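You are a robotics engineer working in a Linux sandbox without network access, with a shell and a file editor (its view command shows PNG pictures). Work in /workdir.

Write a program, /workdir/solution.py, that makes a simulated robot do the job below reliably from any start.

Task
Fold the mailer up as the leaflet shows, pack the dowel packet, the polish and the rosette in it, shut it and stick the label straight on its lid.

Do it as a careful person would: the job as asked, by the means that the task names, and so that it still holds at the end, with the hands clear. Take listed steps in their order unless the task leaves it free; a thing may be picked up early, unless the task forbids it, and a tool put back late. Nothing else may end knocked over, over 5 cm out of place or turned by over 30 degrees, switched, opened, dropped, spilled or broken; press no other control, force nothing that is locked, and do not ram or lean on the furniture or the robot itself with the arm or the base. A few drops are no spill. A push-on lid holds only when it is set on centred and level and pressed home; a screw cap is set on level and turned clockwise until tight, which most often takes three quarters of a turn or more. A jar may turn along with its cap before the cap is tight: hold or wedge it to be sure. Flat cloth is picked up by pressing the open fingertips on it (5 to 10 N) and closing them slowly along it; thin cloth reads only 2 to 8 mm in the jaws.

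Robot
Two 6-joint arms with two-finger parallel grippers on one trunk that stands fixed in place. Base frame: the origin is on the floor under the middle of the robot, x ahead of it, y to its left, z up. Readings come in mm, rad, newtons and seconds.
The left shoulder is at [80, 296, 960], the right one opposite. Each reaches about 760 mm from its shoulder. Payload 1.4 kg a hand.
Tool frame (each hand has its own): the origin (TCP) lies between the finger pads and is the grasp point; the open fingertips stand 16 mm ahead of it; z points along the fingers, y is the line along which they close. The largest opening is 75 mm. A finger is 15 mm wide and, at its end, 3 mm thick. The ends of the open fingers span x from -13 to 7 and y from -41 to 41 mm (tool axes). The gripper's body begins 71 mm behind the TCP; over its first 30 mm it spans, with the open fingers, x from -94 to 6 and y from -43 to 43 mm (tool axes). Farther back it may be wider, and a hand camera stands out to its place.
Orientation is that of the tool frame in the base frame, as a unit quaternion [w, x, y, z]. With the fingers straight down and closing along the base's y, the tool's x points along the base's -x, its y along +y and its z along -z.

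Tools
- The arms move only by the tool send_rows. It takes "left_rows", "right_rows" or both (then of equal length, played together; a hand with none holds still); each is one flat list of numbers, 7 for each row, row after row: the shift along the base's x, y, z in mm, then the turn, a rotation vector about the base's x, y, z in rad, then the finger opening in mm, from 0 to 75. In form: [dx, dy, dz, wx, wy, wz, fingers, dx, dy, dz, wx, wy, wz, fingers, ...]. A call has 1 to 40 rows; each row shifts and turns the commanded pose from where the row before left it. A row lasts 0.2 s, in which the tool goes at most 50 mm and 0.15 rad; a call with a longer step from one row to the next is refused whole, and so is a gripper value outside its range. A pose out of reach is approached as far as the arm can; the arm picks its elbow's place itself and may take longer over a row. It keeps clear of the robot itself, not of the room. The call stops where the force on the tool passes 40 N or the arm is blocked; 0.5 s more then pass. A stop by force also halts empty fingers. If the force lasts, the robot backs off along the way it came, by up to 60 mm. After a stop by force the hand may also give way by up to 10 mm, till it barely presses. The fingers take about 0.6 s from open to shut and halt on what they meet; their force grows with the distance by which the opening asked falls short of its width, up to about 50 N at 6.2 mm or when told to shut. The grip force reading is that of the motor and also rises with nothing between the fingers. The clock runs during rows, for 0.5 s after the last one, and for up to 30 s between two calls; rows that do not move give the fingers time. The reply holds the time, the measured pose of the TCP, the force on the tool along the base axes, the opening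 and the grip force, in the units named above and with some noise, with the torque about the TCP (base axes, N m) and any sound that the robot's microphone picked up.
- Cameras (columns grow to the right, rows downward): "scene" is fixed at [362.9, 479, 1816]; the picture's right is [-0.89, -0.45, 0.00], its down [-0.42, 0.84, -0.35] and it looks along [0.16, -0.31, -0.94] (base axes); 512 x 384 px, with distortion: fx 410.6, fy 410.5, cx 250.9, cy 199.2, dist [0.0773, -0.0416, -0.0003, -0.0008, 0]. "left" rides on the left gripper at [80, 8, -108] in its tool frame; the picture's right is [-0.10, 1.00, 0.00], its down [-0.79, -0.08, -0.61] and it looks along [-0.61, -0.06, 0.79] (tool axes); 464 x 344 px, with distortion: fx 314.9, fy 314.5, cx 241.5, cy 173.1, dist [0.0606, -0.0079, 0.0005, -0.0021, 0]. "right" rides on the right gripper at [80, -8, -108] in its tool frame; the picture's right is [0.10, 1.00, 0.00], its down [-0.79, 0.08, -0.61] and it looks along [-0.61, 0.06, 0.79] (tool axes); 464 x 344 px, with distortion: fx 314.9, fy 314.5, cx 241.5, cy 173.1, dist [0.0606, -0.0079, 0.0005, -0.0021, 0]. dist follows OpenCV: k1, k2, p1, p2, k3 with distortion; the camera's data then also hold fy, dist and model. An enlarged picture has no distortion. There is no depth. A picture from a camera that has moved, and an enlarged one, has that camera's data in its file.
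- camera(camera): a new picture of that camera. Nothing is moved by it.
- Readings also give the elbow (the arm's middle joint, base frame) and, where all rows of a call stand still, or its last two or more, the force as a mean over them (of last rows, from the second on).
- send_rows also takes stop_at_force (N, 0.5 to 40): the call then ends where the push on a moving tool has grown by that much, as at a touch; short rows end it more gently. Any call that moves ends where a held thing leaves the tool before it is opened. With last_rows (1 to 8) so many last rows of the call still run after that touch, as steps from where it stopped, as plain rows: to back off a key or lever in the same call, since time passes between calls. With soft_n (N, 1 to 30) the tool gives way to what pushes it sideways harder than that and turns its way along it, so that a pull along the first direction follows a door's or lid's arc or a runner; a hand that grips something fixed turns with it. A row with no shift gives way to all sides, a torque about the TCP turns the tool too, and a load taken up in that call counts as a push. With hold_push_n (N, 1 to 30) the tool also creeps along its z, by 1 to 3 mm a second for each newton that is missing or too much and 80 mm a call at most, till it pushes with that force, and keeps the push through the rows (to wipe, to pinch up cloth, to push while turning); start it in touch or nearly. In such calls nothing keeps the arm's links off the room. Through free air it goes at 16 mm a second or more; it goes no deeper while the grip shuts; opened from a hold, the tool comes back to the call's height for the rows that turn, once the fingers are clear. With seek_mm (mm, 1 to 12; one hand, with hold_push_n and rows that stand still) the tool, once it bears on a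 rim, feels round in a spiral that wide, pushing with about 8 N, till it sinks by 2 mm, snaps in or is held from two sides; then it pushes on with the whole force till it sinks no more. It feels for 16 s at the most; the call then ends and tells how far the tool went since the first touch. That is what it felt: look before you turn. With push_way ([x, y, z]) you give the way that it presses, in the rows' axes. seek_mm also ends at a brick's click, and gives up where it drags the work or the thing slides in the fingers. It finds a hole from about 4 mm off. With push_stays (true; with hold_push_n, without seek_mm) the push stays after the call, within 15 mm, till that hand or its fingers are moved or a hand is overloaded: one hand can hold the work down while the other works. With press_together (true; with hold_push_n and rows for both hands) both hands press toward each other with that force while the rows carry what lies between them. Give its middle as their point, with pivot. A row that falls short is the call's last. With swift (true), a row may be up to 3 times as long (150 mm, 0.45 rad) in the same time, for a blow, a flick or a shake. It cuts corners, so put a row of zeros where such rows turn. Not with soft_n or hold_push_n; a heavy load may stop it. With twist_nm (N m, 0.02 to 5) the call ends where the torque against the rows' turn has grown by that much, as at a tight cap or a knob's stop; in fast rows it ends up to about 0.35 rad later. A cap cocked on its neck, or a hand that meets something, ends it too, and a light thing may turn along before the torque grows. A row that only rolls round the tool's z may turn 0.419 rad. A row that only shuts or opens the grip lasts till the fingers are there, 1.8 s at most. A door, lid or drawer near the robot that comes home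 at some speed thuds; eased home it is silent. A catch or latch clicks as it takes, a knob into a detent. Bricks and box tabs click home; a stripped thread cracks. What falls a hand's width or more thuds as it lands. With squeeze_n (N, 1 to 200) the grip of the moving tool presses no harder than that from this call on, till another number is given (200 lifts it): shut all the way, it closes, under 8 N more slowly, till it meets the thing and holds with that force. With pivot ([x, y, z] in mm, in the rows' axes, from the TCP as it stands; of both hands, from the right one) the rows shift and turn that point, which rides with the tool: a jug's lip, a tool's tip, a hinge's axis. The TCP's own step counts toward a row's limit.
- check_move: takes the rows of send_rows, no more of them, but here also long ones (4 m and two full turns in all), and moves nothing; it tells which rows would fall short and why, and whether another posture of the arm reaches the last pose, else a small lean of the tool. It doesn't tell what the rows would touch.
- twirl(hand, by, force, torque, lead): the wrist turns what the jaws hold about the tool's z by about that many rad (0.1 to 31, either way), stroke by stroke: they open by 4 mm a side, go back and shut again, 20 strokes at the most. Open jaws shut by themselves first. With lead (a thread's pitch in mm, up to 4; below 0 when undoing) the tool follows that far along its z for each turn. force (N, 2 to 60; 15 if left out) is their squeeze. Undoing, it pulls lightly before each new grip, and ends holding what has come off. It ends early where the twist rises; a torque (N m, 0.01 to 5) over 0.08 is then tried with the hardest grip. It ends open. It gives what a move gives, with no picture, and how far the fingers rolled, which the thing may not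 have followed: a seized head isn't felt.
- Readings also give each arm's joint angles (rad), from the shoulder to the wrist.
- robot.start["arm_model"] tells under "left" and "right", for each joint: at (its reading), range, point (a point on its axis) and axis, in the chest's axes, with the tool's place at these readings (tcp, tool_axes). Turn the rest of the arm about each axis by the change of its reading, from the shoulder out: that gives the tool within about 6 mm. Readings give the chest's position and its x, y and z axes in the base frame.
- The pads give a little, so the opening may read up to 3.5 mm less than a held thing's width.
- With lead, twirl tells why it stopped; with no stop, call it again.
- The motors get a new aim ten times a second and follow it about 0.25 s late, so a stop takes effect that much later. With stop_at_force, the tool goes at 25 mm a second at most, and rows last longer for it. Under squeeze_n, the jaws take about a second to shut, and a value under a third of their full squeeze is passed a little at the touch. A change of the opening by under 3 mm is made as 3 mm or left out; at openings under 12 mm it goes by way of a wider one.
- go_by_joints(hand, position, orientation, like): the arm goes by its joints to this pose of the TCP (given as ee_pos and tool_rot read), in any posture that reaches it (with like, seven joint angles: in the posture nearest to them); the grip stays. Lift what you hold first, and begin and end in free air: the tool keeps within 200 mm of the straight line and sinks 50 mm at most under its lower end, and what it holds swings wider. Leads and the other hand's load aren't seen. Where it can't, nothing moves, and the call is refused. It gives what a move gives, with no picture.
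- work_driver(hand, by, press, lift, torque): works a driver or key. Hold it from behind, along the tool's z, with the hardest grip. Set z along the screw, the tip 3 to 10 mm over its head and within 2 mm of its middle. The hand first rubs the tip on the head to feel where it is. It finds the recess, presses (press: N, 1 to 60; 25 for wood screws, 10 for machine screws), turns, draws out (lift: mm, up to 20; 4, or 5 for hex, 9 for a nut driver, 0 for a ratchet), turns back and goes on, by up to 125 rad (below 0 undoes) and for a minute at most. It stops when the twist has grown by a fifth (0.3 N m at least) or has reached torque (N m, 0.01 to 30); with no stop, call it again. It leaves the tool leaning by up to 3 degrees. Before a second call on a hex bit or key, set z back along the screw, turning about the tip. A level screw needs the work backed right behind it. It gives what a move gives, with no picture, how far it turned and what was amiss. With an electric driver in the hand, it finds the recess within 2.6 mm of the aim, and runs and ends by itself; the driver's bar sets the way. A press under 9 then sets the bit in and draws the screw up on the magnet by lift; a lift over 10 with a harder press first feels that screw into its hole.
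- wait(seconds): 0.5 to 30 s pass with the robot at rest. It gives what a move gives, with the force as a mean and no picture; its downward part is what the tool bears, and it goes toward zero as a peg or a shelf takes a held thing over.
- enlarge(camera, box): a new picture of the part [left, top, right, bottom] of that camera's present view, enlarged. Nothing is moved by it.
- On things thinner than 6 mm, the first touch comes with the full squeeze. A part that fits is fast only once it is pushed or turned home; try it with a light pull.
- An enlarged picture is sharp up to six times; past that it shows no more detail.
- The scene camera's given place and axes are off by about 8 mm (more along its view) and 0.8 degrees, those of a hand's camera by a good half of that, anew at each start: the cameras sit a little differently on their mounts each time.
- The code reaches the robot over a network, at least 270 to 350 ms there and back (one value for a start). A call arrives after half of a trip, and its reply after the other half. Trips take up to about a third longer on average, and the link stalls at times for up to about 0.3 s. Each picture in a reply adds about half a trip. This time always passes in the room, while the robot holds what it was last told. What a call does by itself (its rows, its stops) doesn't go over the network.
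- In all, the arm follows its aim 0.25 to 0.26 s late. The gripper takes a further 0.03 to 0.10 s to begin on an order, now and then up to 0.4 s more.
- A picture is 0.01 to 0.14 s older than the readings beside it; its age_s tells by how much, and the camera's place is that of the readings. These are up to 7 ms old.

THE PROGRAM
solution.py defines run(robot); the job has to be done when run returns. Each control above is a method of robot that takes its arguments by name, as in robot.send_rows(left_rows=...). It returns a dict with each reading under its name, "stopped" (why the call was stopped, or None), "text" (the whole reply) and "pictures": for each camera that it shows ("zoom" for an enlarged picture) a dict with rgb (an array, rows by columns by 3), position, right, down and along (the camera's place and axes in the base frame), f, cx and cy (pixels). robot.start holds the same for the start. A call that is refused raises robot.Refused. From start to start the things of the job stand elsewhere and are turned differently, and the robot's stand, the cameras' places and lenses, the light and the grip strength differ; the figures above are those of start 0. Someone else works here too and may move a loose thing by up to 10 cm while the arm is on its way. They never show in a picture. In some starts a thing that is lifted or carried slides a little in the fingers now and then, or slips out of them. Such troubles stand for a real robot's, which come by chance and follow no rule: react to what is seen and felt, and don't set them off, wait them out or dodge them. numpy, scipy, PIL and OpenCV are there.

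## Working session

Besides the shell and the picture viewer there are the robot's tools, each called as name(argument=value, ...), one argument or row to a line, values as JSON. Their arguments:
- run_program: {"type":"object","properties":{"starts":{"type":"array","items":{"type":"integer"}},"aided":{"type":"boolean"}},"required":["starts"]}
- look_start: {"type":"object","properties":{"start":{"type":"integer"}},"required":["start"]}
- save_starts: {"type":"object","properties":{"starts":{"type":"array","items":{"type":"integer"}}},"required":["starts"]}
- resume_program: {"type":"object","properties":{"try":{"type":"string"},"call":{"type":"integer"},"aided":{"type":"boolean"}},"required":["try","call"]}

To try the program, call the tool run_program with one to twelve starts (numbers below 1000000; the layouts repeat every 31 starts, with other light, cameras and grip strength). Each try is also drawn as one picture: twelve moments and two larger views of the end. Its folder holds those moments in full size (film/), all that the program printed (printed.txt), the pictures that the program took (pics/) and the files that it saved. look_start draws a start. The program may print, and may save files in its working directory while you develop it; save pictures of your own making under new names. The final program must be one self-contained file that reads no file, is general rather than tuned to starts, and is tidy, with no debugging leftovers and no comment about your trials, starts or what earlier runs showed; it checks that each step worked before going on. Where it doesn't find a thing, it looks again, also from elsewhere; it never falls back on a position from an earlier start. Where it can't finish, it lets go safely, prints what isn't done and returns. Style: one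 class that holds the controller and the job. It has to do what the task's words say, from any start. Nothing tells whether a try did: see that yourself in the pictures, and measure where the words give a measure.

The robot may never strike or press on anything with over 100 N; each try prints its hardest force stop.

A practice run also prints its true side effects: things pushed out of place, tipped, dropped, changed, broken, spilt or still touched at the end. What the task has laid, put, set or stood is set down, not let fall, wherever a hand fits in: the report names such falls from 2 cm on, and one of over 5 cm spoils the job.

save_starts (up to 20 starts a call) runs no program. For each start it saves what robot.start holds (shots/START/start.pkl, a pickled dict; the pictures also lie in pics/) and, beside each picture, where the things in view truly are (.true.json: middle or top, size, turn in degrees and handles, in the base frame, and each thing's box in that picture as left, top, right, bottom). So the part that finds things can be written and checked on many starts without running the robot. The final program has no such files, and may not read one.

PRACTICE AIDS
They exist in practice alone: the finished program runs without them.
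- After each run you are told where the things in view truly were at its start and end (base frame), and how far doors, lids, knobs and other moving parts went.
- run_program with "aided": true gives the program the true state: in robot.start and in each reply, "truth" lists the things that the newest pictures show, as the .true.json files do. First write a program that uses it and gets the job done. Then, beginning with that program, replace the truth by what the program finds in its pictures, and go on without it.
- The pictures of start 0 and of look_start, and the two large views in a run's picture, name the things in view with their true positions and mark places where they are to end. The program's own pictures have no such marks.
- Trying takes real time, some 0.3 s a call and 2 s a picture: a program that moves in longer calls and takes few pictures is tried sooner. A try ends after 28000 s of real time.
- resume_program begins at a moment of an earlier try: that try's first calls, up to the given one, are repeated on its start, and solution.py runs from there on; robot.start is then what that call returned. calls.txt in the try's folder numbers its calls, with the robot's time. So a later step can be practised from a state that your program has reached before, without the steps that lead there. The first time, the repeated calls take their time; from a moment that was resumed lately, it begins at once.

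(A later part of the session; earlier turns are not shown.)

```bash
cd /workdir; ls dev dev/src; wc -l dev/src/*.py dev/*.py; cat dev/src/10_head.py
```

```text
dev:
__pycache__
base.py
build.sh
cal1.py
cal2.py
cal3.py
cal4.py
dev.py
exp.py
job.py
lag.py
layouts.pkl
lib.py
mont.py
off.py
rect.py
src
tip.py
vis.py
wrap.py

dev/src:
10_head.py
20_arm.py
30_vision.py
40_find.py
45_inspect.py
50_plan.py
60_fold.py
   318 dev/src/10_head.py
   322 dev/src/20_arm.py
   232 dev/src/30_vision.py
   125 dev/src/40_find.py
    84 dev/src/45_inspect.py
   162 dev/src/50_plan.py
   130 dev/src/60_fold.py
   525 dev/base.py
    23 dev/cal1.py
    42 dev/cal2.py
    33 dev/cal3.py
    40 dev/cal4.py
    52 dev/dev.py
    25 dev/exp.py
  1373 dev/job.py
    14 dev/lag.py
   115 dev/lib.py
    12 dev/mont.py
    22 dev/off.py
    18 dev/rect.py
    14 dev/tip.py
    54 dev/vis.py
    75 dev/wrap.py
  3810 total
"""Fold a mailer from its flat blank, pack three things in it, shut it and label it.

Units are mm, N and degrees; joint angles are in rad. Poses are those of the true fingertips. The box's own frame
has its origin under the middle of the base, x to the right of the box, y toward the lid and z up.
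"""
from itertools import product

import cv2
import numpy as np
from scipy.ndimage import distance_transform_edt, map_coordinates, uniform_filter1d
from scipy.optimize import least_squares
from scipy.sparse import csr_matrix
from scipy.sparse.csgraph import dijkstra
from scipy.spatial import cKDTree
from scipy.spatial.distance import cdist
from scipy.spatial.transform import Rotation

TABLE = 740.0
CARD = 3.0
X, Y, Z = np.eye(3)
MIDDLE = np.array([450.0, 150.0, TABLE])

SIDES = {"left": -1, "right": 1}
OTHER = {"left": "right", "right": "left"}
JOINTS = [0, 1, 3, 4, 5, 6]
TIP = np.array([-1.0, 0.0, 16.0])
DOWN = np.diag([-1.0, 1.0, -1.0])
FRICTION = np.radians([0.33, 1.2, 0.9, 0.85, 0.75, 0.7])
DEADBAND = np.radians([0.05, 0.05, 0.07, 0.1, 0.1, 0.3])
PLAY = np.radians([0.2, 0.08, 0.05, 0.06, 0.1, 0.09])
STIFFNESS = np.array([80e3, 80e3, 80e3, 11e3, 11e3, 11e3])
# Spread of an arm's errors: joint zeros, foot shift and tilt, camera shift and turn, sag, link lengths.
ARM_ERRORS = np.r_[0.015, 0.03, 0.03, 0.04, 0.04, 0.05, [10.0] * 3, 0.006, 0.012, 0.005, [4.5] * 3, [0.007] * 3,
                   0.002, 0.002, 0.01, [3.0] * 4]
ARM_USUAL = np.r_[np.zeros(10), -0.022, np.zeros(10), -5, 0, -2, -3]

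# Balls that cover a hand, from the fingertips back: x, y, z from the tips, the finger they ride on, radius.
HAND = np.array([(x, s * y, z, s, r) for x, y, z, r in
                 [(0, 1, -5, 6), (-1, 2, -17, 7), (-13, 2, -20, 7), (-4, 5, -38, 10), (-24, 5, -40, 10),
                  (-7, 9, -60, 13), (-30, 9, -60, 13), (-50, 9, -66, 13),
                  (-10, 12, -80, 15), (-44, 12, -80, 15), (-78, 12, -82, 15)] for s in (-1, 1)]
                + [(x, y, -101, 0, 17) for x in (-9, -44, -78) for y in (-40, -14, 14, 40)]
                + [(-44, 0, -140, 0, 36), (-44, 0, -182, 0, 38), (8, 0, -135, 0, 14), (35, 0, -133, 0, 13),
                   (58, 0, -130, 0, 13), (84, 0, -127, 0, 26)], float)
# Points along the four edges of a finger, from the tip of its pad.
FINGER = np.array([(x, y, -back) for back in np.arange(0, 56, 1.5)
                   for x in (7, -7 - 0.75 * back) for y in (0, np.interp(back, (0, 2, 28, 58), (1.5, 3, 7, 19)))])
# Balls along the links: link, part of its length, radius.
ARM = [(2, 0.5, 40), (1, 1.0, 42), (1, 0.8, 38), (1, 0.6, 40), (1, 0.4, 44), (1, 0.2, 50), (1, 0.0, 52), (0, 0.6, 45)]
RADII = np.r_[HAND[:, 4], [r for _, _, r in ARM]]
# How much nearer each ball may come to the card and the table while the fingers work on them.
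TOUCH = np.r_[[60] * 6, [16] * 16, np.zeros(len(RADII) - 22)]

# The blank's right half: parent, a point on the hinge, the way out from the hinge, outline.
HALF_BLANK = {
    "base": (None, (0, 0), (0, 1), [(0, -51.6), (93.2, -51.6), (93.2, 51.6), (0, 51.6)]),
    "front wall": ("base", (0, -51.6), (0, -1),
                   [(0, -93), (5.2, -94.4), (9.1, -98.2), (10.5, -103.8), (89.7, -103.8), (89.7, -51.6), (0, -51.6)]),
    "back wall": ("base", (0, 51.6), (0, 1), [(0, 51.6), (89.7, 51.6), (89.7, 104.6), (0, 104.6)]),
    "lid": ("back wall", (0, 104.6), (0, 1), [(0, 104.6), (81.5, 104.6), (81.5, 204), (0, 204)]),
    "tuck": ("lid", (0, 204), (0, 1),
             [(0, 204), (77, 204), (77, 229.5), (75.6, 237), (70.7, 245.3), (63, 250.2), (55, 251.7), (0, 251.7)]),
    "front ear": ("front wall", (89.7, -72), (1, 0),
                  [(89.7, -101.8), (111, -100.4), (135.5, -85.8), (135.5, -58.3), (131.5, -54), (89.7, -54)]),
    "back ear": ("back wall", (89.7, 72), (1, 0),
                 [(89.7, 54.7), (131.5, 54.7), (135.7, 58.5), (135.7, 86), (111, 100.6), (89.7, 102.3)]),
    "wing": ("lid", (81.5, 162), (1, 0), [(81.5, 107), (88.5, 108.3), (96.5, 112), (104.5, 118.5), (112, 127.5),
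                                          (125.4, 149.5), (125.4, 182.5), (81.5, 197.5)]),
    "outer wall": ("base", (93.2, 0), (1, 0),
                   [(93.2, -51.6), (100, -52.6), (146.2, -52.6), (146.2, 52.4), (100, 52.4), (93.2, 51.6)]),
    "wall top": ("outer wall", (146.2, 0), (1, 0), [(146.2, -48.8), (153.15, -48.4), (153.15, 48.4), (146.2, 48.8)]),
    "inner wall": ("wall top", (153.15, 0), (1, 0), [(153.15, -48.4), (202, -45.7), (202, -9), (204.4, -8),
                                                     (204.4, 8), (202, 9), (202, 45.7), (153.15, 48.4)]),
}
SLOT = (83.6, 88.0, 10.7)
# A crease gives way at this moment for each mm of its length, and keeps a share of the angle beyond its give.
CREASE, KEEPS, GIVE = 0.75, 0.6, 12.0
BALANCE = np.array([0.0, 52.0, 0.0])

# The things to pack: length, width (0 if round), height.
THINGS = {"dowel packet": (56, 36, 20), "polish": (45, 0, 18), "rosette": (42, 0, 18)}
LABEL = (60.0, 80.0)
FEEDER = (120.0, 118.0, 75.0)
CELL = 4.0
GRID = np.stack(np.meshgrid(np.arange(120, 1000, CELL), np.arange(-680, 760, CELL), [TABLE], indexing="ij"), -1)[:, :, 0]


def vec(*a):
    return np.array(a, float)


def unit(v):
    return v / np.linalg.norm(v, axis=-1, keepdims=True)


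def exp(v):
    return cv2.Rodrigues(np.asarray(v, float))[0]


def log(R):
    w = 0.5 * vec(R[2, 1] - R[1, 2], R[0, 2] - R[2, 0], R[1, 0] - R[0, 1])
    s, c = np.linalg.norm(w), 0.5 * (np.trace(R) - 1)
    if s < 1e-4:
        return w if c > 0 else cv2.Rodrigues(R)[0].ravel()
    return w * np.arctan2(s, c) / s


def turn(axis, degrees):
    return exp(np.asarray(axis) * np.radians(degrees))


def cos(degrees):
    return np.cos(np.radians(degrees))


def sin(degrees):
    return np.sin(np.radians(degrees))


def heading(v):
    return np.degrees(np.arctan2(v[1], v[0]))


def wrap(degrees, period=360):
    return (degrees + period / 2) % period - period / 2


def cross(a, b):
    return np.stack([a[..., 1] * b[..., 2] - a[..., 2] * b[..., 1], a[..., 2] * b[..., 0] - a[..., 0] * b[..., 2],
                     a[..., 0] * b[..., 1] - a[..., 1] * b[..., 0]], -1)


def dot(a, b):
    return (a * b).sum(-1)


def tool_axes(along, across):
    """Axes of a hand whose fingers point one way and close as nearly as they can along another."""
    z = unit(np.asarray(along, float))
    y = unit(across - z * (z @ across))
    return np.array([cross(y, z), y, z]).T


def pusher(push, tilt, lean, flip):
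    """Axes of a hand that closes along a level way; its tips tilt ahead along that way and lean to its left."""
    tilted = turn(cross(Z, push), -tilt)
    return tool_axes(tilted @ turn(push, lean) @ -Z, flip * tilted @ push)


def camera_axes(pic):
    u, _, vt = np.linalg.svd(np.array([pic["right"], pic["down"], pic["along"]], float).T)
    return u @ vt


def pixel(d, pic):
    """Pixels of points given in the camera's own axes."""
    z = np.maximum(d[..., 2], 1.0)
    x, y = d[..., 0] / z, d[..., 1] / z
    k = pic.get("dist", np.zeros(5))
    r2 = np.minimum(x * x + y * y, 2.0)
    m = 1 + k[0] * r2 + k[1] * r2 * r2
    return np.stack([pic["f"] * (x * m + 2 * k[2] * x * y + k[3] * (r2 + 2 * x * x)) + pic["cx"],
                     pic.get("fy", pic["f"]) * (y * m + k[2] * (r2 + 2 * y * y) + 2 * k[3] * x * y) + pic["cy"]], -1)


def project(points, pic):
    return pixel((points - pic["at"]) @ pic["R"], pic)


def rays(uv, pic):
    """Unit rays through pixels, in the base frame."""
    d = np.zeros(np.shape(uv)[:-1] + (3,)) + Z
    for _ in range(4):
        d[..., :2] += (uv - pixel(d, pic)) / pic["f"]
    return unit(d) @ pic["R"].T


def sample(image, uv, outside=0.0):
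    return map_coordinates(image, np.moveaxis(uv[..., ::-1], -1, 0), order=1, cval=outside)


def on_plane(uv, pic, z):
    """Where the rays through pixels meet a level plane."""
    d = rays(np.asarray(uv, float), pic)
    return pic["at"] + d * ((z - pic["at"][2]) / np.minimum(d[..., 2], -1e-3))[..., None]


def blobs(mask):
    """Outlines of the separate parts of a mask."""
    found = cv2.findContours(mask.astype(np.uint8), cv2.RETR_EXTERNAL, cv2.CHAIN_APPROX_NONE)[0]
    return [contour[:, 0] for contour in found if len(contour) > 12]


def filled(shape, polygon):
    return cv2.fillPoly(np.zeros(shape, np.uint8), [np.round(polygon).astype(np.int32)], 1) > 0


def hull(points):
    return cv2.convexHull(np.asarray(points, np.float32))[:, 0]


def block(middle, size, yaw=0.0):
    """Points through a box, or a disc if it has no width, that stands at a place on the table."""
    length, width, height = size
    if width:
        plan = np.array(list(product(*(np.linspace(-a / 2, a / 2, int(a / 10) + 2) for a in (length, width)))))
    else:
        plan = np.array([(r * cos(a), r * sin(a)) for r in (length / 5, length / 2) for a in range(0, 360, 20)])
    points = [np.c_[plan, np.full(len(plan), z)] for z in np.linspace(0, height, int(height / 12) + 2)]
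    return np.concatenate(points) @ turn(Z, yaw).T + vec(middle[0], middle[1], TABLE)


def disc(radius):
    return cv2.getStructuringElement(cv2.MORPH_ELLIPSE, (2 * radius + 1,) * 2)


def blank_panels():
    """Each panel's hinge, its map (4 pixels a mm), and points over its face and along its rim."""
    panels = {}
    for part, (parent, hinge, way, outline) in HALF_BLANK.items():
        outline = np.array(outline, float)
        if way[0] == 0:
            layouts = [(part, parent, 1, np.r_[outline, outline[::-1] * [-1, 1]])]
        else:
            layouts = [(f"{side} {part}", parent if parent in panels else f"{side} {parent}", s, outline[::s] * [s, 1])
                       for side, s in SIDES.items()]
        for name, mother, s, polygon in layouts:
            polygon = polygon[(polygon[:, 0] != 0) | (part == "front wall") & (polygon[:, 1] < -60)]
            loops = [polygon] + [vec((a, -SLOT[2]), (a, SLOT[2]), (b, SLOT[2]), (b, -SLOT[2]))
                                 for a, b in (SLOT[:2], (-SLOT[1], -SLOT[0])) if part == "base"]
            rim, normals = [], []
            for loop in loops:
                for a, b in zip(loop, np.roll(loop, -1, 0)):
                    length = np.linalg.norm(b - a)
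                    count = int((length - 1) / 4)
                    for u in (np.arange(count) + 0.5) / max(count, 1):
                        rim.append([*(a + (b - a) * (1.5 + u * (length - 3)) / length), CARD / 2])
                        normals.append([(b - a)[1] / length, (a - b)[0] / length, 0])
            corner = polygon.min(0) - 1
            image = np.zeros((4 * (np.ptp(polygon, axis=0) + 2)).astype(int)[::-1], np.uint8)
            cv2.fillPoly(image, [np.round(4 * (loop - corner)).astype(np.int32) for loop in loops], 1)
            face = np.argwhere(image[14::28, 14::28])[:, ::-1] * 7 + 3.5 + corner
            out = vec(s * way[0], way[1], 0)
            panels[name] = dict(parent=mother, hinge=vec(s * hinge[0], hinge[1], CARD / 2), out=out, axis=cross(out, Z),
                                corner=corner, map=image, rim=np.array(rim), normals=np.array(normals),
                                points=np.r_[rim, np.c_[face, np.full(len(face), CARD / 2)]],
                                chain=[name] + (panels[mother]["chain"] if mother else []))
            reach = (polygon - panels[name]["hinge"][:2]) @ out[:2]
            panels[name]["moment"] = CREASE * np.ptp(polygon[reach < 1] @ cross(out, Z)[:2])
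    return panels


PANELS = blank_panels()
NAMES = list(PANELS)


def panel_frames(angles):
    """For each panel, the turn and shift that take it from the flat blank to its folded place."""
    frames = {"base": (np.eye(3), np.zeros(3))}
    for name in NAMES[1:]:
        panel = PANELS[name]
        R, t = frames[panel["parent"]]
        folded = R @ turn(panel["axis"], angles[name])
        frames[name] = folded, t + (R - folded) @ panel["hinge"]
    return frames


def card_points(angles):
    return np.concatenate([PANELS[name]["points"] @ R.T + t for name, (R, t) in panel_frames(angles).items()])


def over(name, points):
    """Which points, given in the flat blank's frame, lie over or under a panel."""
    panel = PANELS[name]
    size = np.array(panel["map"].shape[::-1])
    u, v = np.clip(4 * (points[:, :2] - panel["corner"]) + 0.5, 0, size - 1).astype(int).T
    return panel["map"][v, u] > 0


def touching(angles, name, point, R, lead):
    """Where a pad's tip is when its finger touches a panel's outer face near a point, and the way that it pushes.

    The finger is the one on the side of the tool's y given by lead; with lead 0 the fingers are shut."""
    axes, shift = panel_frames(angles)[name]
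    finger = np.concatenate([FINGER * [1, side, 1] for side in ([lead] if lead else [1, -1])])
    points = finger @ R.T @ axes + point
    return axes @ (point - points[over(name, points), 2].max(initial=0) * Z) + shift, axes[:, 2]


def spring(name, rest, angle):
    """The moment with which a crease resists at an angle."""
    return PANELS[name]["moment"] * np.clip((angle - rest) / (max(rest, 0) * (1 / KEEPS - 1) + GIVE), 0, 1)


def stop(tip, R, opening=0.0, folds=None, force=0 * Z):
    """A pose on a hand's way in the box's frame, with the folds that have changed by then and the push it takes."""
    return dict(tip=tip, R=R, opening=opening, folds=folds or {}, force=force)


def cast(origin, directions, frames):
    """The panel that each ray meets first (-1 for none), and how far off."""
    first, distance = np.full(len(directions), -1), np.full(len(directions), 1e5)
    for name, (R, t) in frames.items():
        o, d = (origin - t) @ R, directions @ R
        far = ((CARD if o[2] > CARD / 2 else 0) - o[2]) / np.where(d[:, 2] == 0, 1e-9, d[:, 2])
        hit = over(name, o + far[:, None] * d) & (far > 0) & (far < distance)
        first[hit], distance[hit] = NAMES.index(name), far[hit]
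    return first, distance


def box_frame(place):
    return turn(Z, place[2]), vec(place[0], place[1], TABLE)


class Failure(Exception):
    """A step that could not be done."""
```

```bash
cd /workdir; cat dev/src/20_arm.py
```

```text
class MailerJob:
    """The controller of both arms, and the job."""

    def __init__(self, robot):
        self.robot = robot
        self.now = robot.start
        self.lens = robot.start["pictures"]
        self.rng = np.random.default_rng(0)
        self.chain, self.mount, self.fix, self.apex = {}, {}, {}, {}
        self.aim, self.command, self.band, self.way, self.grip = {}, {}, {}, {}, {}
        self.scene_fix = np.zeros(6)
        self.sightings, self.adrift = [], set()
        self.place, self.angles = None, dict.fromkeys(NAMES[1:], 0.0)
        self.edge, self.end, self.clutter, self.things = 0.0, -1000.0, np.zeros((0, 3)), {}
        self.label = self.feeder = None
        for hand in SIDES:
            self.chain[hand] = self.read_chain(robot.start["arm_model"][hand])
            self.fix[hand] = np.zeros(len(ARM_ERRORS))
            self.chain[hand]["zero"] += self.chain[hand]["at"] - self.solve(hand, *self.true_pose(
                hand, self.chain[hand]["at"])[:2])[0]
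            self.fix[hand] = ARM_USUAL.copy()
            self.aim[hand], self.command[hand] = self.joints(hand), self.joints(hand)
            self.band[hand], self.way[hand] = np.array([-FRICTION, FRICTION]), np.zeros(6)
            self.grip[hand] = 75.0
            p, R = self.forward(hand, self.aim[hand])[:2]
            self.mount[hand] = R.T @ (self.lens[hand]["position"] - p), R.T @ camera_axes(self.lens[hand])

    # ---------------------------------------------------------------- kinematics

    def read_chain(self, model):
        lift = vec(*self.now["chest position"]).round(-1)
        axes, points = unit(np.array(model["axis"], float)[JOINTS]), np.array(model["point"])[JOINTS] + lift
        u, _, vt = np.linalg.svd(np.array(model["tool_axes"], float).T)
        tcp, wrist = np.array(model["tcp"]) + lift, points[4] + axes[4] * dot(points[5] - points[4], axes[4])
        foot = vec(*points[0, :2], points[1, 2])
        return dict(at=np.array(model["at"])[JOINTS], range=np.array(model["range"])[JOINTS], point=points, axis=axes,
                    tcp=tcp, R=u @ vt, foot=foot, hand=(tcp - wrist) @ u @ vt + TIP, zero=np.zeros(6),
                    sign=np.where([1, 0, 0, 0, 1, 1], -np.sign(axes[0, 2]), 1),
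                    bones=np.linalg.norm(np.diff([foot, *points[1:4], wrist], axis=0), axis=1))

    def forward(self, hand, q):
        """TCP pose by the motors' model, with the joints' points and axes."""
        c = self.chain[hand]
        R, t, points, axes = np.eye(3), np.zeros(3), [], []
        for point, axis, angle in zip(c["point"], c["axis"], q - c["at"]):
            points.append(R @ point + t)
            axes.append(R @ axis)
            R = R @ exp(axis * angle)
            t = points[-1] - R @ point
        return R @ c["tcp"] + t, R @ c["R"], np.array(points), np.array(axes)

    def true_pose(self, hand, q, fix=None):
        """Fingertip pose with the calibration applied, and its Jacobian."""
        fix = self.fix[hand] if fix is None else fix
        p, R, points, axes = self.forward(hand, q + fix[:6])
        lever = p + R @ vec(-40, 0, -120) - points[1:4]
        sag = fix[18:21] * (lever[:, 0] * axes[1:4, 1] - lever[:, 1] * axes[1:4, 0]) / 100
        move = sag @ cross(axes[1:4], p - points[1:4]) + fix[21:25] @ unit(np.diff(points[:5], axis=0))
        tilt = exp(fix[9:12])
        R = tilt @ exp(sag @ axes[1:4]) @ R
        tip = tilt @ (p + move - MIDDLE) + MIDDLE + fix[6:9] + R @ TIP
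        return tip, R, np.vstack([cross(axes, p + R @ TIP - points).T, axes.T])

    def solve(self, hand, tips, Rs):
        """Rough joint angles for many poses at once, and how far they keep from the joints' limits."""
        c, fix = self.chain[hand], self.fix[hand]
        tilt, (offset, upper, fore, knuckle) = exp(fix[9:12]), c["bones"] + fix[21:25]
        Rs = tilt.T @ Rs
        w = (tips - MIDDLE - fix[6:9]) @ tilt + MIDDLE - Rs @ c["hand"] - c["foot"]
        out = unit(w * [1, 1, 0])
        side, z = cross(Z, out), Rs[..., 2]
        pitch = np.arctan2(dot(z, out), z[..., 2]) % (2 * np.pi)
        r, h = dot(w, out) - offset - knuckle * np.sin(pitch), w[..., 2] - knuckle * np.cos(pitch)
        bend = np.arccos(np.clip((r * r + h * h - upper ** 2 - fore ** 2) / (2 * upper * fore), -1, 1))
        lean = np.arctan2(r, h) - np.arctan2(fore * np.sin(bend), upper + fore * np.cos(bend))
        q = np.stack([-np.arctan2(out[..., 1], out[..., 0]), lean, bend, pitch - lean - bend,
                      np.arcsin(np.clip(dot(z, side), -1, 1)),
                      np.arctan2(-dot(Rs[..., 0], side), dot(Rs[..., 1], side))], -1)
        q = q * c["sign"] + c["zero"] - fix[:6]
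        low, high = c["range"].T
        return q, np.minimum(np.minimum(q - low, high - q).min(-1), bend - 0.3)

    def balls(self, hand, q, opening):
        """Centres of the balls that cover an arm, for many joint angles at once."""
        c, fix = self.chain[hand], self.fix[hand]
        a = np.moveaxis((q + fix[:6] - c["zero"]) * c["sign"], -1, 0)[..., None]
        out = X * np.cos(a[0]) - Y * np.sin(a[0])
        side = cross(Z, out)
        bones = c["bones"] + fix[21:25]
        points = [c["foot"] + bones[0] * out]
        for length, pitch in zip(bones[1:], np.cumsum(a[1:4], 0)):
            along = out * np.sin(pitch) + Z * np.cos(pitch)
            points.append(points[-1] + length * along)
        z, y = along * np.cos(a[4]) + side * np.sin(a[4]), side * np.cos(a[4]) - along * np.sin(a[4])
        y = y * np.cos(a[5]) + cross(y, z) * np.sin(a[5])
        local = HAND[:, :3] + c["hand"] + np.multiply.outer(opening, HAND[:, 3])[..., None] * Y / 2
        centres = np.concatenate([points[3][..., None, :] + local @ np.stack([cross(y, z), y, z], -2),
                                  np.stack([points[i] + u * (points[i + 1] - points[i]) for i, u, _ in ARM], -2)], -2)
        return (centres - MIDDLE) @ exp(fix[9:12]).T + MIDDLE + fix[6:9]

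    def inverse(self, hand, tip, R, q=None):
        """Joint angles for a true fingertip pose."""
        weight = vec(1, 1, 1, 120, 120, 120)
        low, high = self.chain[hand]["range"].T + [[0.03], [-0.03]]
        low[2] += 0.25
        q = np.clip(self.solve(hand, tip, R)[0] if q is None else q, low, high)
        for _ in range(30):
            p1, R1, J = self.true_pose(hand, q)
            e = np.r_[tip - p1, log(R @ R1.T)] * weight
            if np.linalg.norm(e) < 0.05:
                break
            J = J * weight[:, None]
            step = np.linalg.solve(J.T @ J + 10 * np.eye(6), J.T @ e)
            q = np.clip(q + step * min(1.0, 0.4 / np.abs(step).max()), low, high)
        if np.linalg.norm(e) > 5:
            raise Failure(f"the {hand} hand cannot reach {np.round(tip)}")
        return q

    def joints(self, hand):
        """The motors' angles, steadied with the reading of the TCP."""
        q = np.array(self.now[hand + "_joint angles"], float)[JOINTS]
        p, _, points, axes = self.forward(hand, q)
        J = cross(axes, p - points).T
        return q + J.T @ np.linalg.solve(J @ J.T + 200 ** 2 * np.eye(3), self.now[hand + "_ee_pos"] - p)

    def links(self, hand):
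        return self.joints(hand) - PLAY * self.way[hand]

    def pose(self, hand):
        return self.true_pose(hand, self.links(hand))[:2]

    def goal(self, hand):
        return self.true_pose(hand, self.aim[hand])[:2]

    def force(self, hand):
        return np.array(self.now[hand + "_wrist_force"], float)

    def width(self, hand):
        return self.now[hand + "_gripper_width"]

    # ---------------------------------------------------------------- motion

    def call(self, name, **args):
        reply = getattr(self.robot, name)(**args)
        if "left_ee_pos" in reply:
            self.now = reply
        return reply

    def play(self, plans, **options):
        """Send lists of (commanded joint angles, opening), one list for each hand."""
        count = max(len(plan) for plan in plans.values())
        for first in range(0, count, 40):
            args = {}
            for hand, plan in plans.items():
                rows = []
                p0, R0 = self.forward(hand, self.command[hand])[:2]
                for i in range(first, min(count, first + 40)):
                    self.command[hand], self.grip[hand] = plan[min(i, len(plan) - 1)]
                    p1, R1 = self.forward(hand, self.command[hand])[:2]
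                    rows += [*(p1 - p0), *log(R1 @ R0.T), self.grip[hand]]
                    p0, R0 = p1, R1
                args[hand + "_rows"] = [float(v) for v in rows]
            reply = self.call("send_rows", **args, **options)
            if reply["stopped"] or "out of reach" in reply["text"]:
                reply["stopped"] = reply["stopped"] or "out of reach"
                for hand in plans:
                    self.command[hand], self.aim[hand] = self.joints(hand), self.links(hand)
                    self.adrift.add(hand)
                break
        return reply

    def track(self, hand, path):
        """Commands that take the joints along (angles, opening, force), ahead of their friction."""
        plan, last, (low, high) = [], self.command[hand], self.band[hand]
        at = self.links(hand)
        lead = np.clip(last - at, low - PLAY, high + PLAY)
        for q, grip, force in path:
            moves = np.abs(q - at) > DEADBAND
            self.way[hand] = np.where(moves, np.sign(q - at), self.way[hand])
            lead = np.where(moves, np.where(q > at, high + PLAY, low - PLAY), lead)
            at = np.where(moves, q, at)
            steps = [at + lead]
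            if force is not None:
                give = self.true_pose(hand, q)[2][:3].T @ force / STIFFNESS
                hold = (high + low) / 2 + (high - low) / 2 * np.tanh(give / 0.005)
                steps = [q + give + np.where(np.abs(q - self.aim[hand]) > 4e-4, lead, hold)]
            if not plan and np.abs(steps[0] - q + self.aim[hand] - last).max() > 0.01:
                steps.insert(0, steps[0] - q + self.aim[hand])
            for step in steps:
                (p0, R0), (p1, R1) = self.forward(hand, last)[:2], self.forward(hand, step)[:2]
                n = int(max(np.linalg.norm(p1 - p0) / 46, np.linalg.norm(log(R1 @ R0.T)) / 0.135)) + 1
                plan += [(last + (step - last) * (i + 1) / n, grip) for i in range(n)]
                last = step
            self.aim[hand] = q
        return plan

    def learn_friction(self, hand, before):
        """After a move through free air, the joints' lags show their friction here."""
        q = self.joints(hand)
        lag = self.command[hand] - q
        for edge, s in zip(self.band[hand], (-1, 1)):
            shown = (self.way[hand] == s) & ((np.abs(q - before) > 0.002) | (s * lag > s * edge))
            edge[shown] = s * np.clip(s * lag, 0.4 * FRICTION, 1.7 * FRICTION)[shown]

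    def trace(self, hand, stops, step):
        """Joint path along straight lines through stops of (tip, axes, opening, force); None keeps a value."""
        q, grip, path = self.aim[hand], self.grip[hand], []
        p0, R0 = self.goal(hand)
        for stop in stops:
            p1, R1, opening, force = (*stop, None, None, None)[:4]
            p1, R1 = p0 if p1 is None else p1, R0 if R1 is None else R1
            start, grip = grip, grip if opening is None else float(opening)
            spin = log(R1 @ R0.T)
            n = int(max(np.linalg.norm(p1 - p0) / step, np.linalg.norm(spin) / min(0.12, step / 100),
                        abs(grip - start) / (2 * step))) + 1
            for u in (np.arange(n) + 1) / n:
                q = self.inverse(hand, p0 + (p1 - p0) * u, exp(spin * u) @ R0, q)
                path.append((q, start + (grip - start) * u, force))
            p0, R0 = p1, R1
        return path

    def move(self, hand, *stops, step=15.0, exact=None, rest=0, **options):
        return self.move_both({hand: stops}, step, exact, rest, **options)

    def move_both(self, stops, step=15.0, exact=None, rest=0, **options):
        """With exact (mm), the move ends in free air and is repeated till the tips are that near their goal."""
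        before = {hand: self.joints(hand) for hand in stops}
        paths = {hand: self.trace(hand, way, step) for hand, way in stops.items()}
        plans = {hand: self.track(hand, path) for hand, path in paths.items()}
        reply = self.play({hand: plan + plan[-1:] * (3 if exact else rest) for hand, plan in plans.items()}, **options)
        for again in (True, True, True, False) if exact and not reply["stopped"] else ():
            plans = {}
            for hand in before:
                self.learn_friction(hand, before[hand])
                (p, R), (goal, axes) = self.pose(hand), self.goal(hand)
                if again and np.linalg.norm(np.r_[p - goal, 50 * log(R @ axes.T)]) > exact:
                    plan = self.track(hand, [(self.aim[hand], self.grip[hand], None)])
                    plans[hand] = plan + plan[-1:] * 2
            before = {hand: self.joints(hand) for hand in plans}
            if plans:
                self.play(plans)
        return reply

    def obstacles(self):
        """Points on everything that stands on the table, but for the mailer."""
        groups = [self.clutter] + [thing["points"] for thing in self.things.values()]
        return np.concatenate(groups + ([self.feeder] if self.feeder is not None else []) + [[2000 * X]])

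    def gaps(self, balls, room, card=None, place=None, other=None, touch=0.0):
        """Each ball's distance from the table, the card, the robot's body, the room's points and the other arm."""
        gap = np.hypot(np.maximum(balls[..., 2] - TABLE, 0), np.maximum(self.edge - balls[..., 0], 0))
        if card is not None:
            M, origin = box_frame(place)
            gap = np.minimum(gap, card.query((balls - origin) @ M, distance_upper_bound=100)[0] - CARD / 2)
        x, y, z = np.moveaxis(balls, -1, 0)
        plate = np.hypot(np.maximum(x - 168, 0), np.maximum(z - 853, 0))
        feet = np.hypot(np.maximum(np.hypot(x - 60, np.abs(y) - 300) - 62, 0), np.maximum(z - 985, 0))
        gap = np.min([gap + touch, plate, feet, room.query(balls, distance_upper_bound=100)[0]], 0)
        if other is not None:
            gap = np.minimum(gap, (cdist(balls.reshape(-1, 3), other) - RADII).min(1).reshape(gap.shape))
        return gap - RADII

    def surroundings(self, hand):
        other = self.balls(OTHER[hand], self.links(OTHER[hand]), self.width(OTHER[hand]))
        card = None if self.place is None else cKDTree(card_points(self.angles))
        return cKDTree(self.obstacles()), card, self.place, other

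    def travel(self, hand, goal, opening=None, load=0.0):
        """Go by the joints, round whatever is in the way; a load reaches that far round the fingertips."""
        start, around = self.aim[hand], self.surroundings(hand)
        opening = self.grip[hand] if opening is None else opening
        extra = load * (np.arange(len(RADII)) < 2)

        def spare(q):
            return np.minimum(*(self.gaps(self.balls(hand, q, w), *around) for w in (opening, self.grip[hand]))) - extra

        def line(a, b, step):
            n = int(np.abs((b - a) * [1.3, 1.3, 1.1, 0.8, 0.8, 0.6]).max() / step) + 1
            return a + (b - a) * (np.arange(n)[:, None] + 1) / n

        def clear(route):
            q = np.concatenate([line(a, b, 0.035) for a, b in zip(route, route[1:])])
            needs = [np.minimum(spare(end) - 1 + 40 * np.abs(q - end).max(1)[:, None], 25) for end in (start, goal)]
            return (spare(q) > np.minimum(*needs)).all()

        def raised(q, amount):
            return np.clip(q + amount * (vec(0, -0.4, 0, 0.25, 0, 0) + self.rng.normal(0, 0.18, 6)), low, high)

        low, high = self.chain[hand]["range"].T + [[0.1], [-0.1]]
        low[2] += 0.45
        routes = [[start, goal]]
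        for amount in np.linspace(0.3, 2.5, 120):
            routes += [[start, raised((start + goal) / 2, amount), goal],
                       [start, raised(start, amount / 2), raised(goal, amount / 2), goal]]
        route = next((route for route in routes if clear(route)), None)
        if route is None:
            raise Failure(f"the {hand} arm finds no free way")
        path = [(q, opening, None) for a, b in zip(route, route[1:]) for q in line(a, b, 0.075)]
        plan = self.track(hand, path)
        if self.play({hand: plan + plan[-1:]})["stopped"]:
            raise Failure(f"the {hand} arm met something on its way")
        if hand in self.adrift and not load:
            self.restate(hand)

    def restate(self, hand):
        """After a stop the commanded pose is known only roughly, so set it anew."""
        p, R = self.forward(hand, self.command[hand])[:2]
        try:
            self.call("go_by_joints", hand=hand, position=p.tolist(), like=self.now[hand + "_joint angles"],
                      orientation=np.roll(Rotation.from_matrix(R).as_quat(), 1).tolist())
            self.adrift.discard(hand)
        except self.robot.Refused:
            pass

    def go(self, hand, tip, R, opening=None, load=0.0):
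        self.travel(hand, self.inverse(hand, tip, R), opening, load)

    def park(self, *hands):
        for hand in hands:
            out = vec(0.45, -0.9 * SIDES[hand], 0)
            self.go(hand, self.chain[hand]["foot"] + 270 * out, turn(Z, heading(out)) @ DOWN)
```

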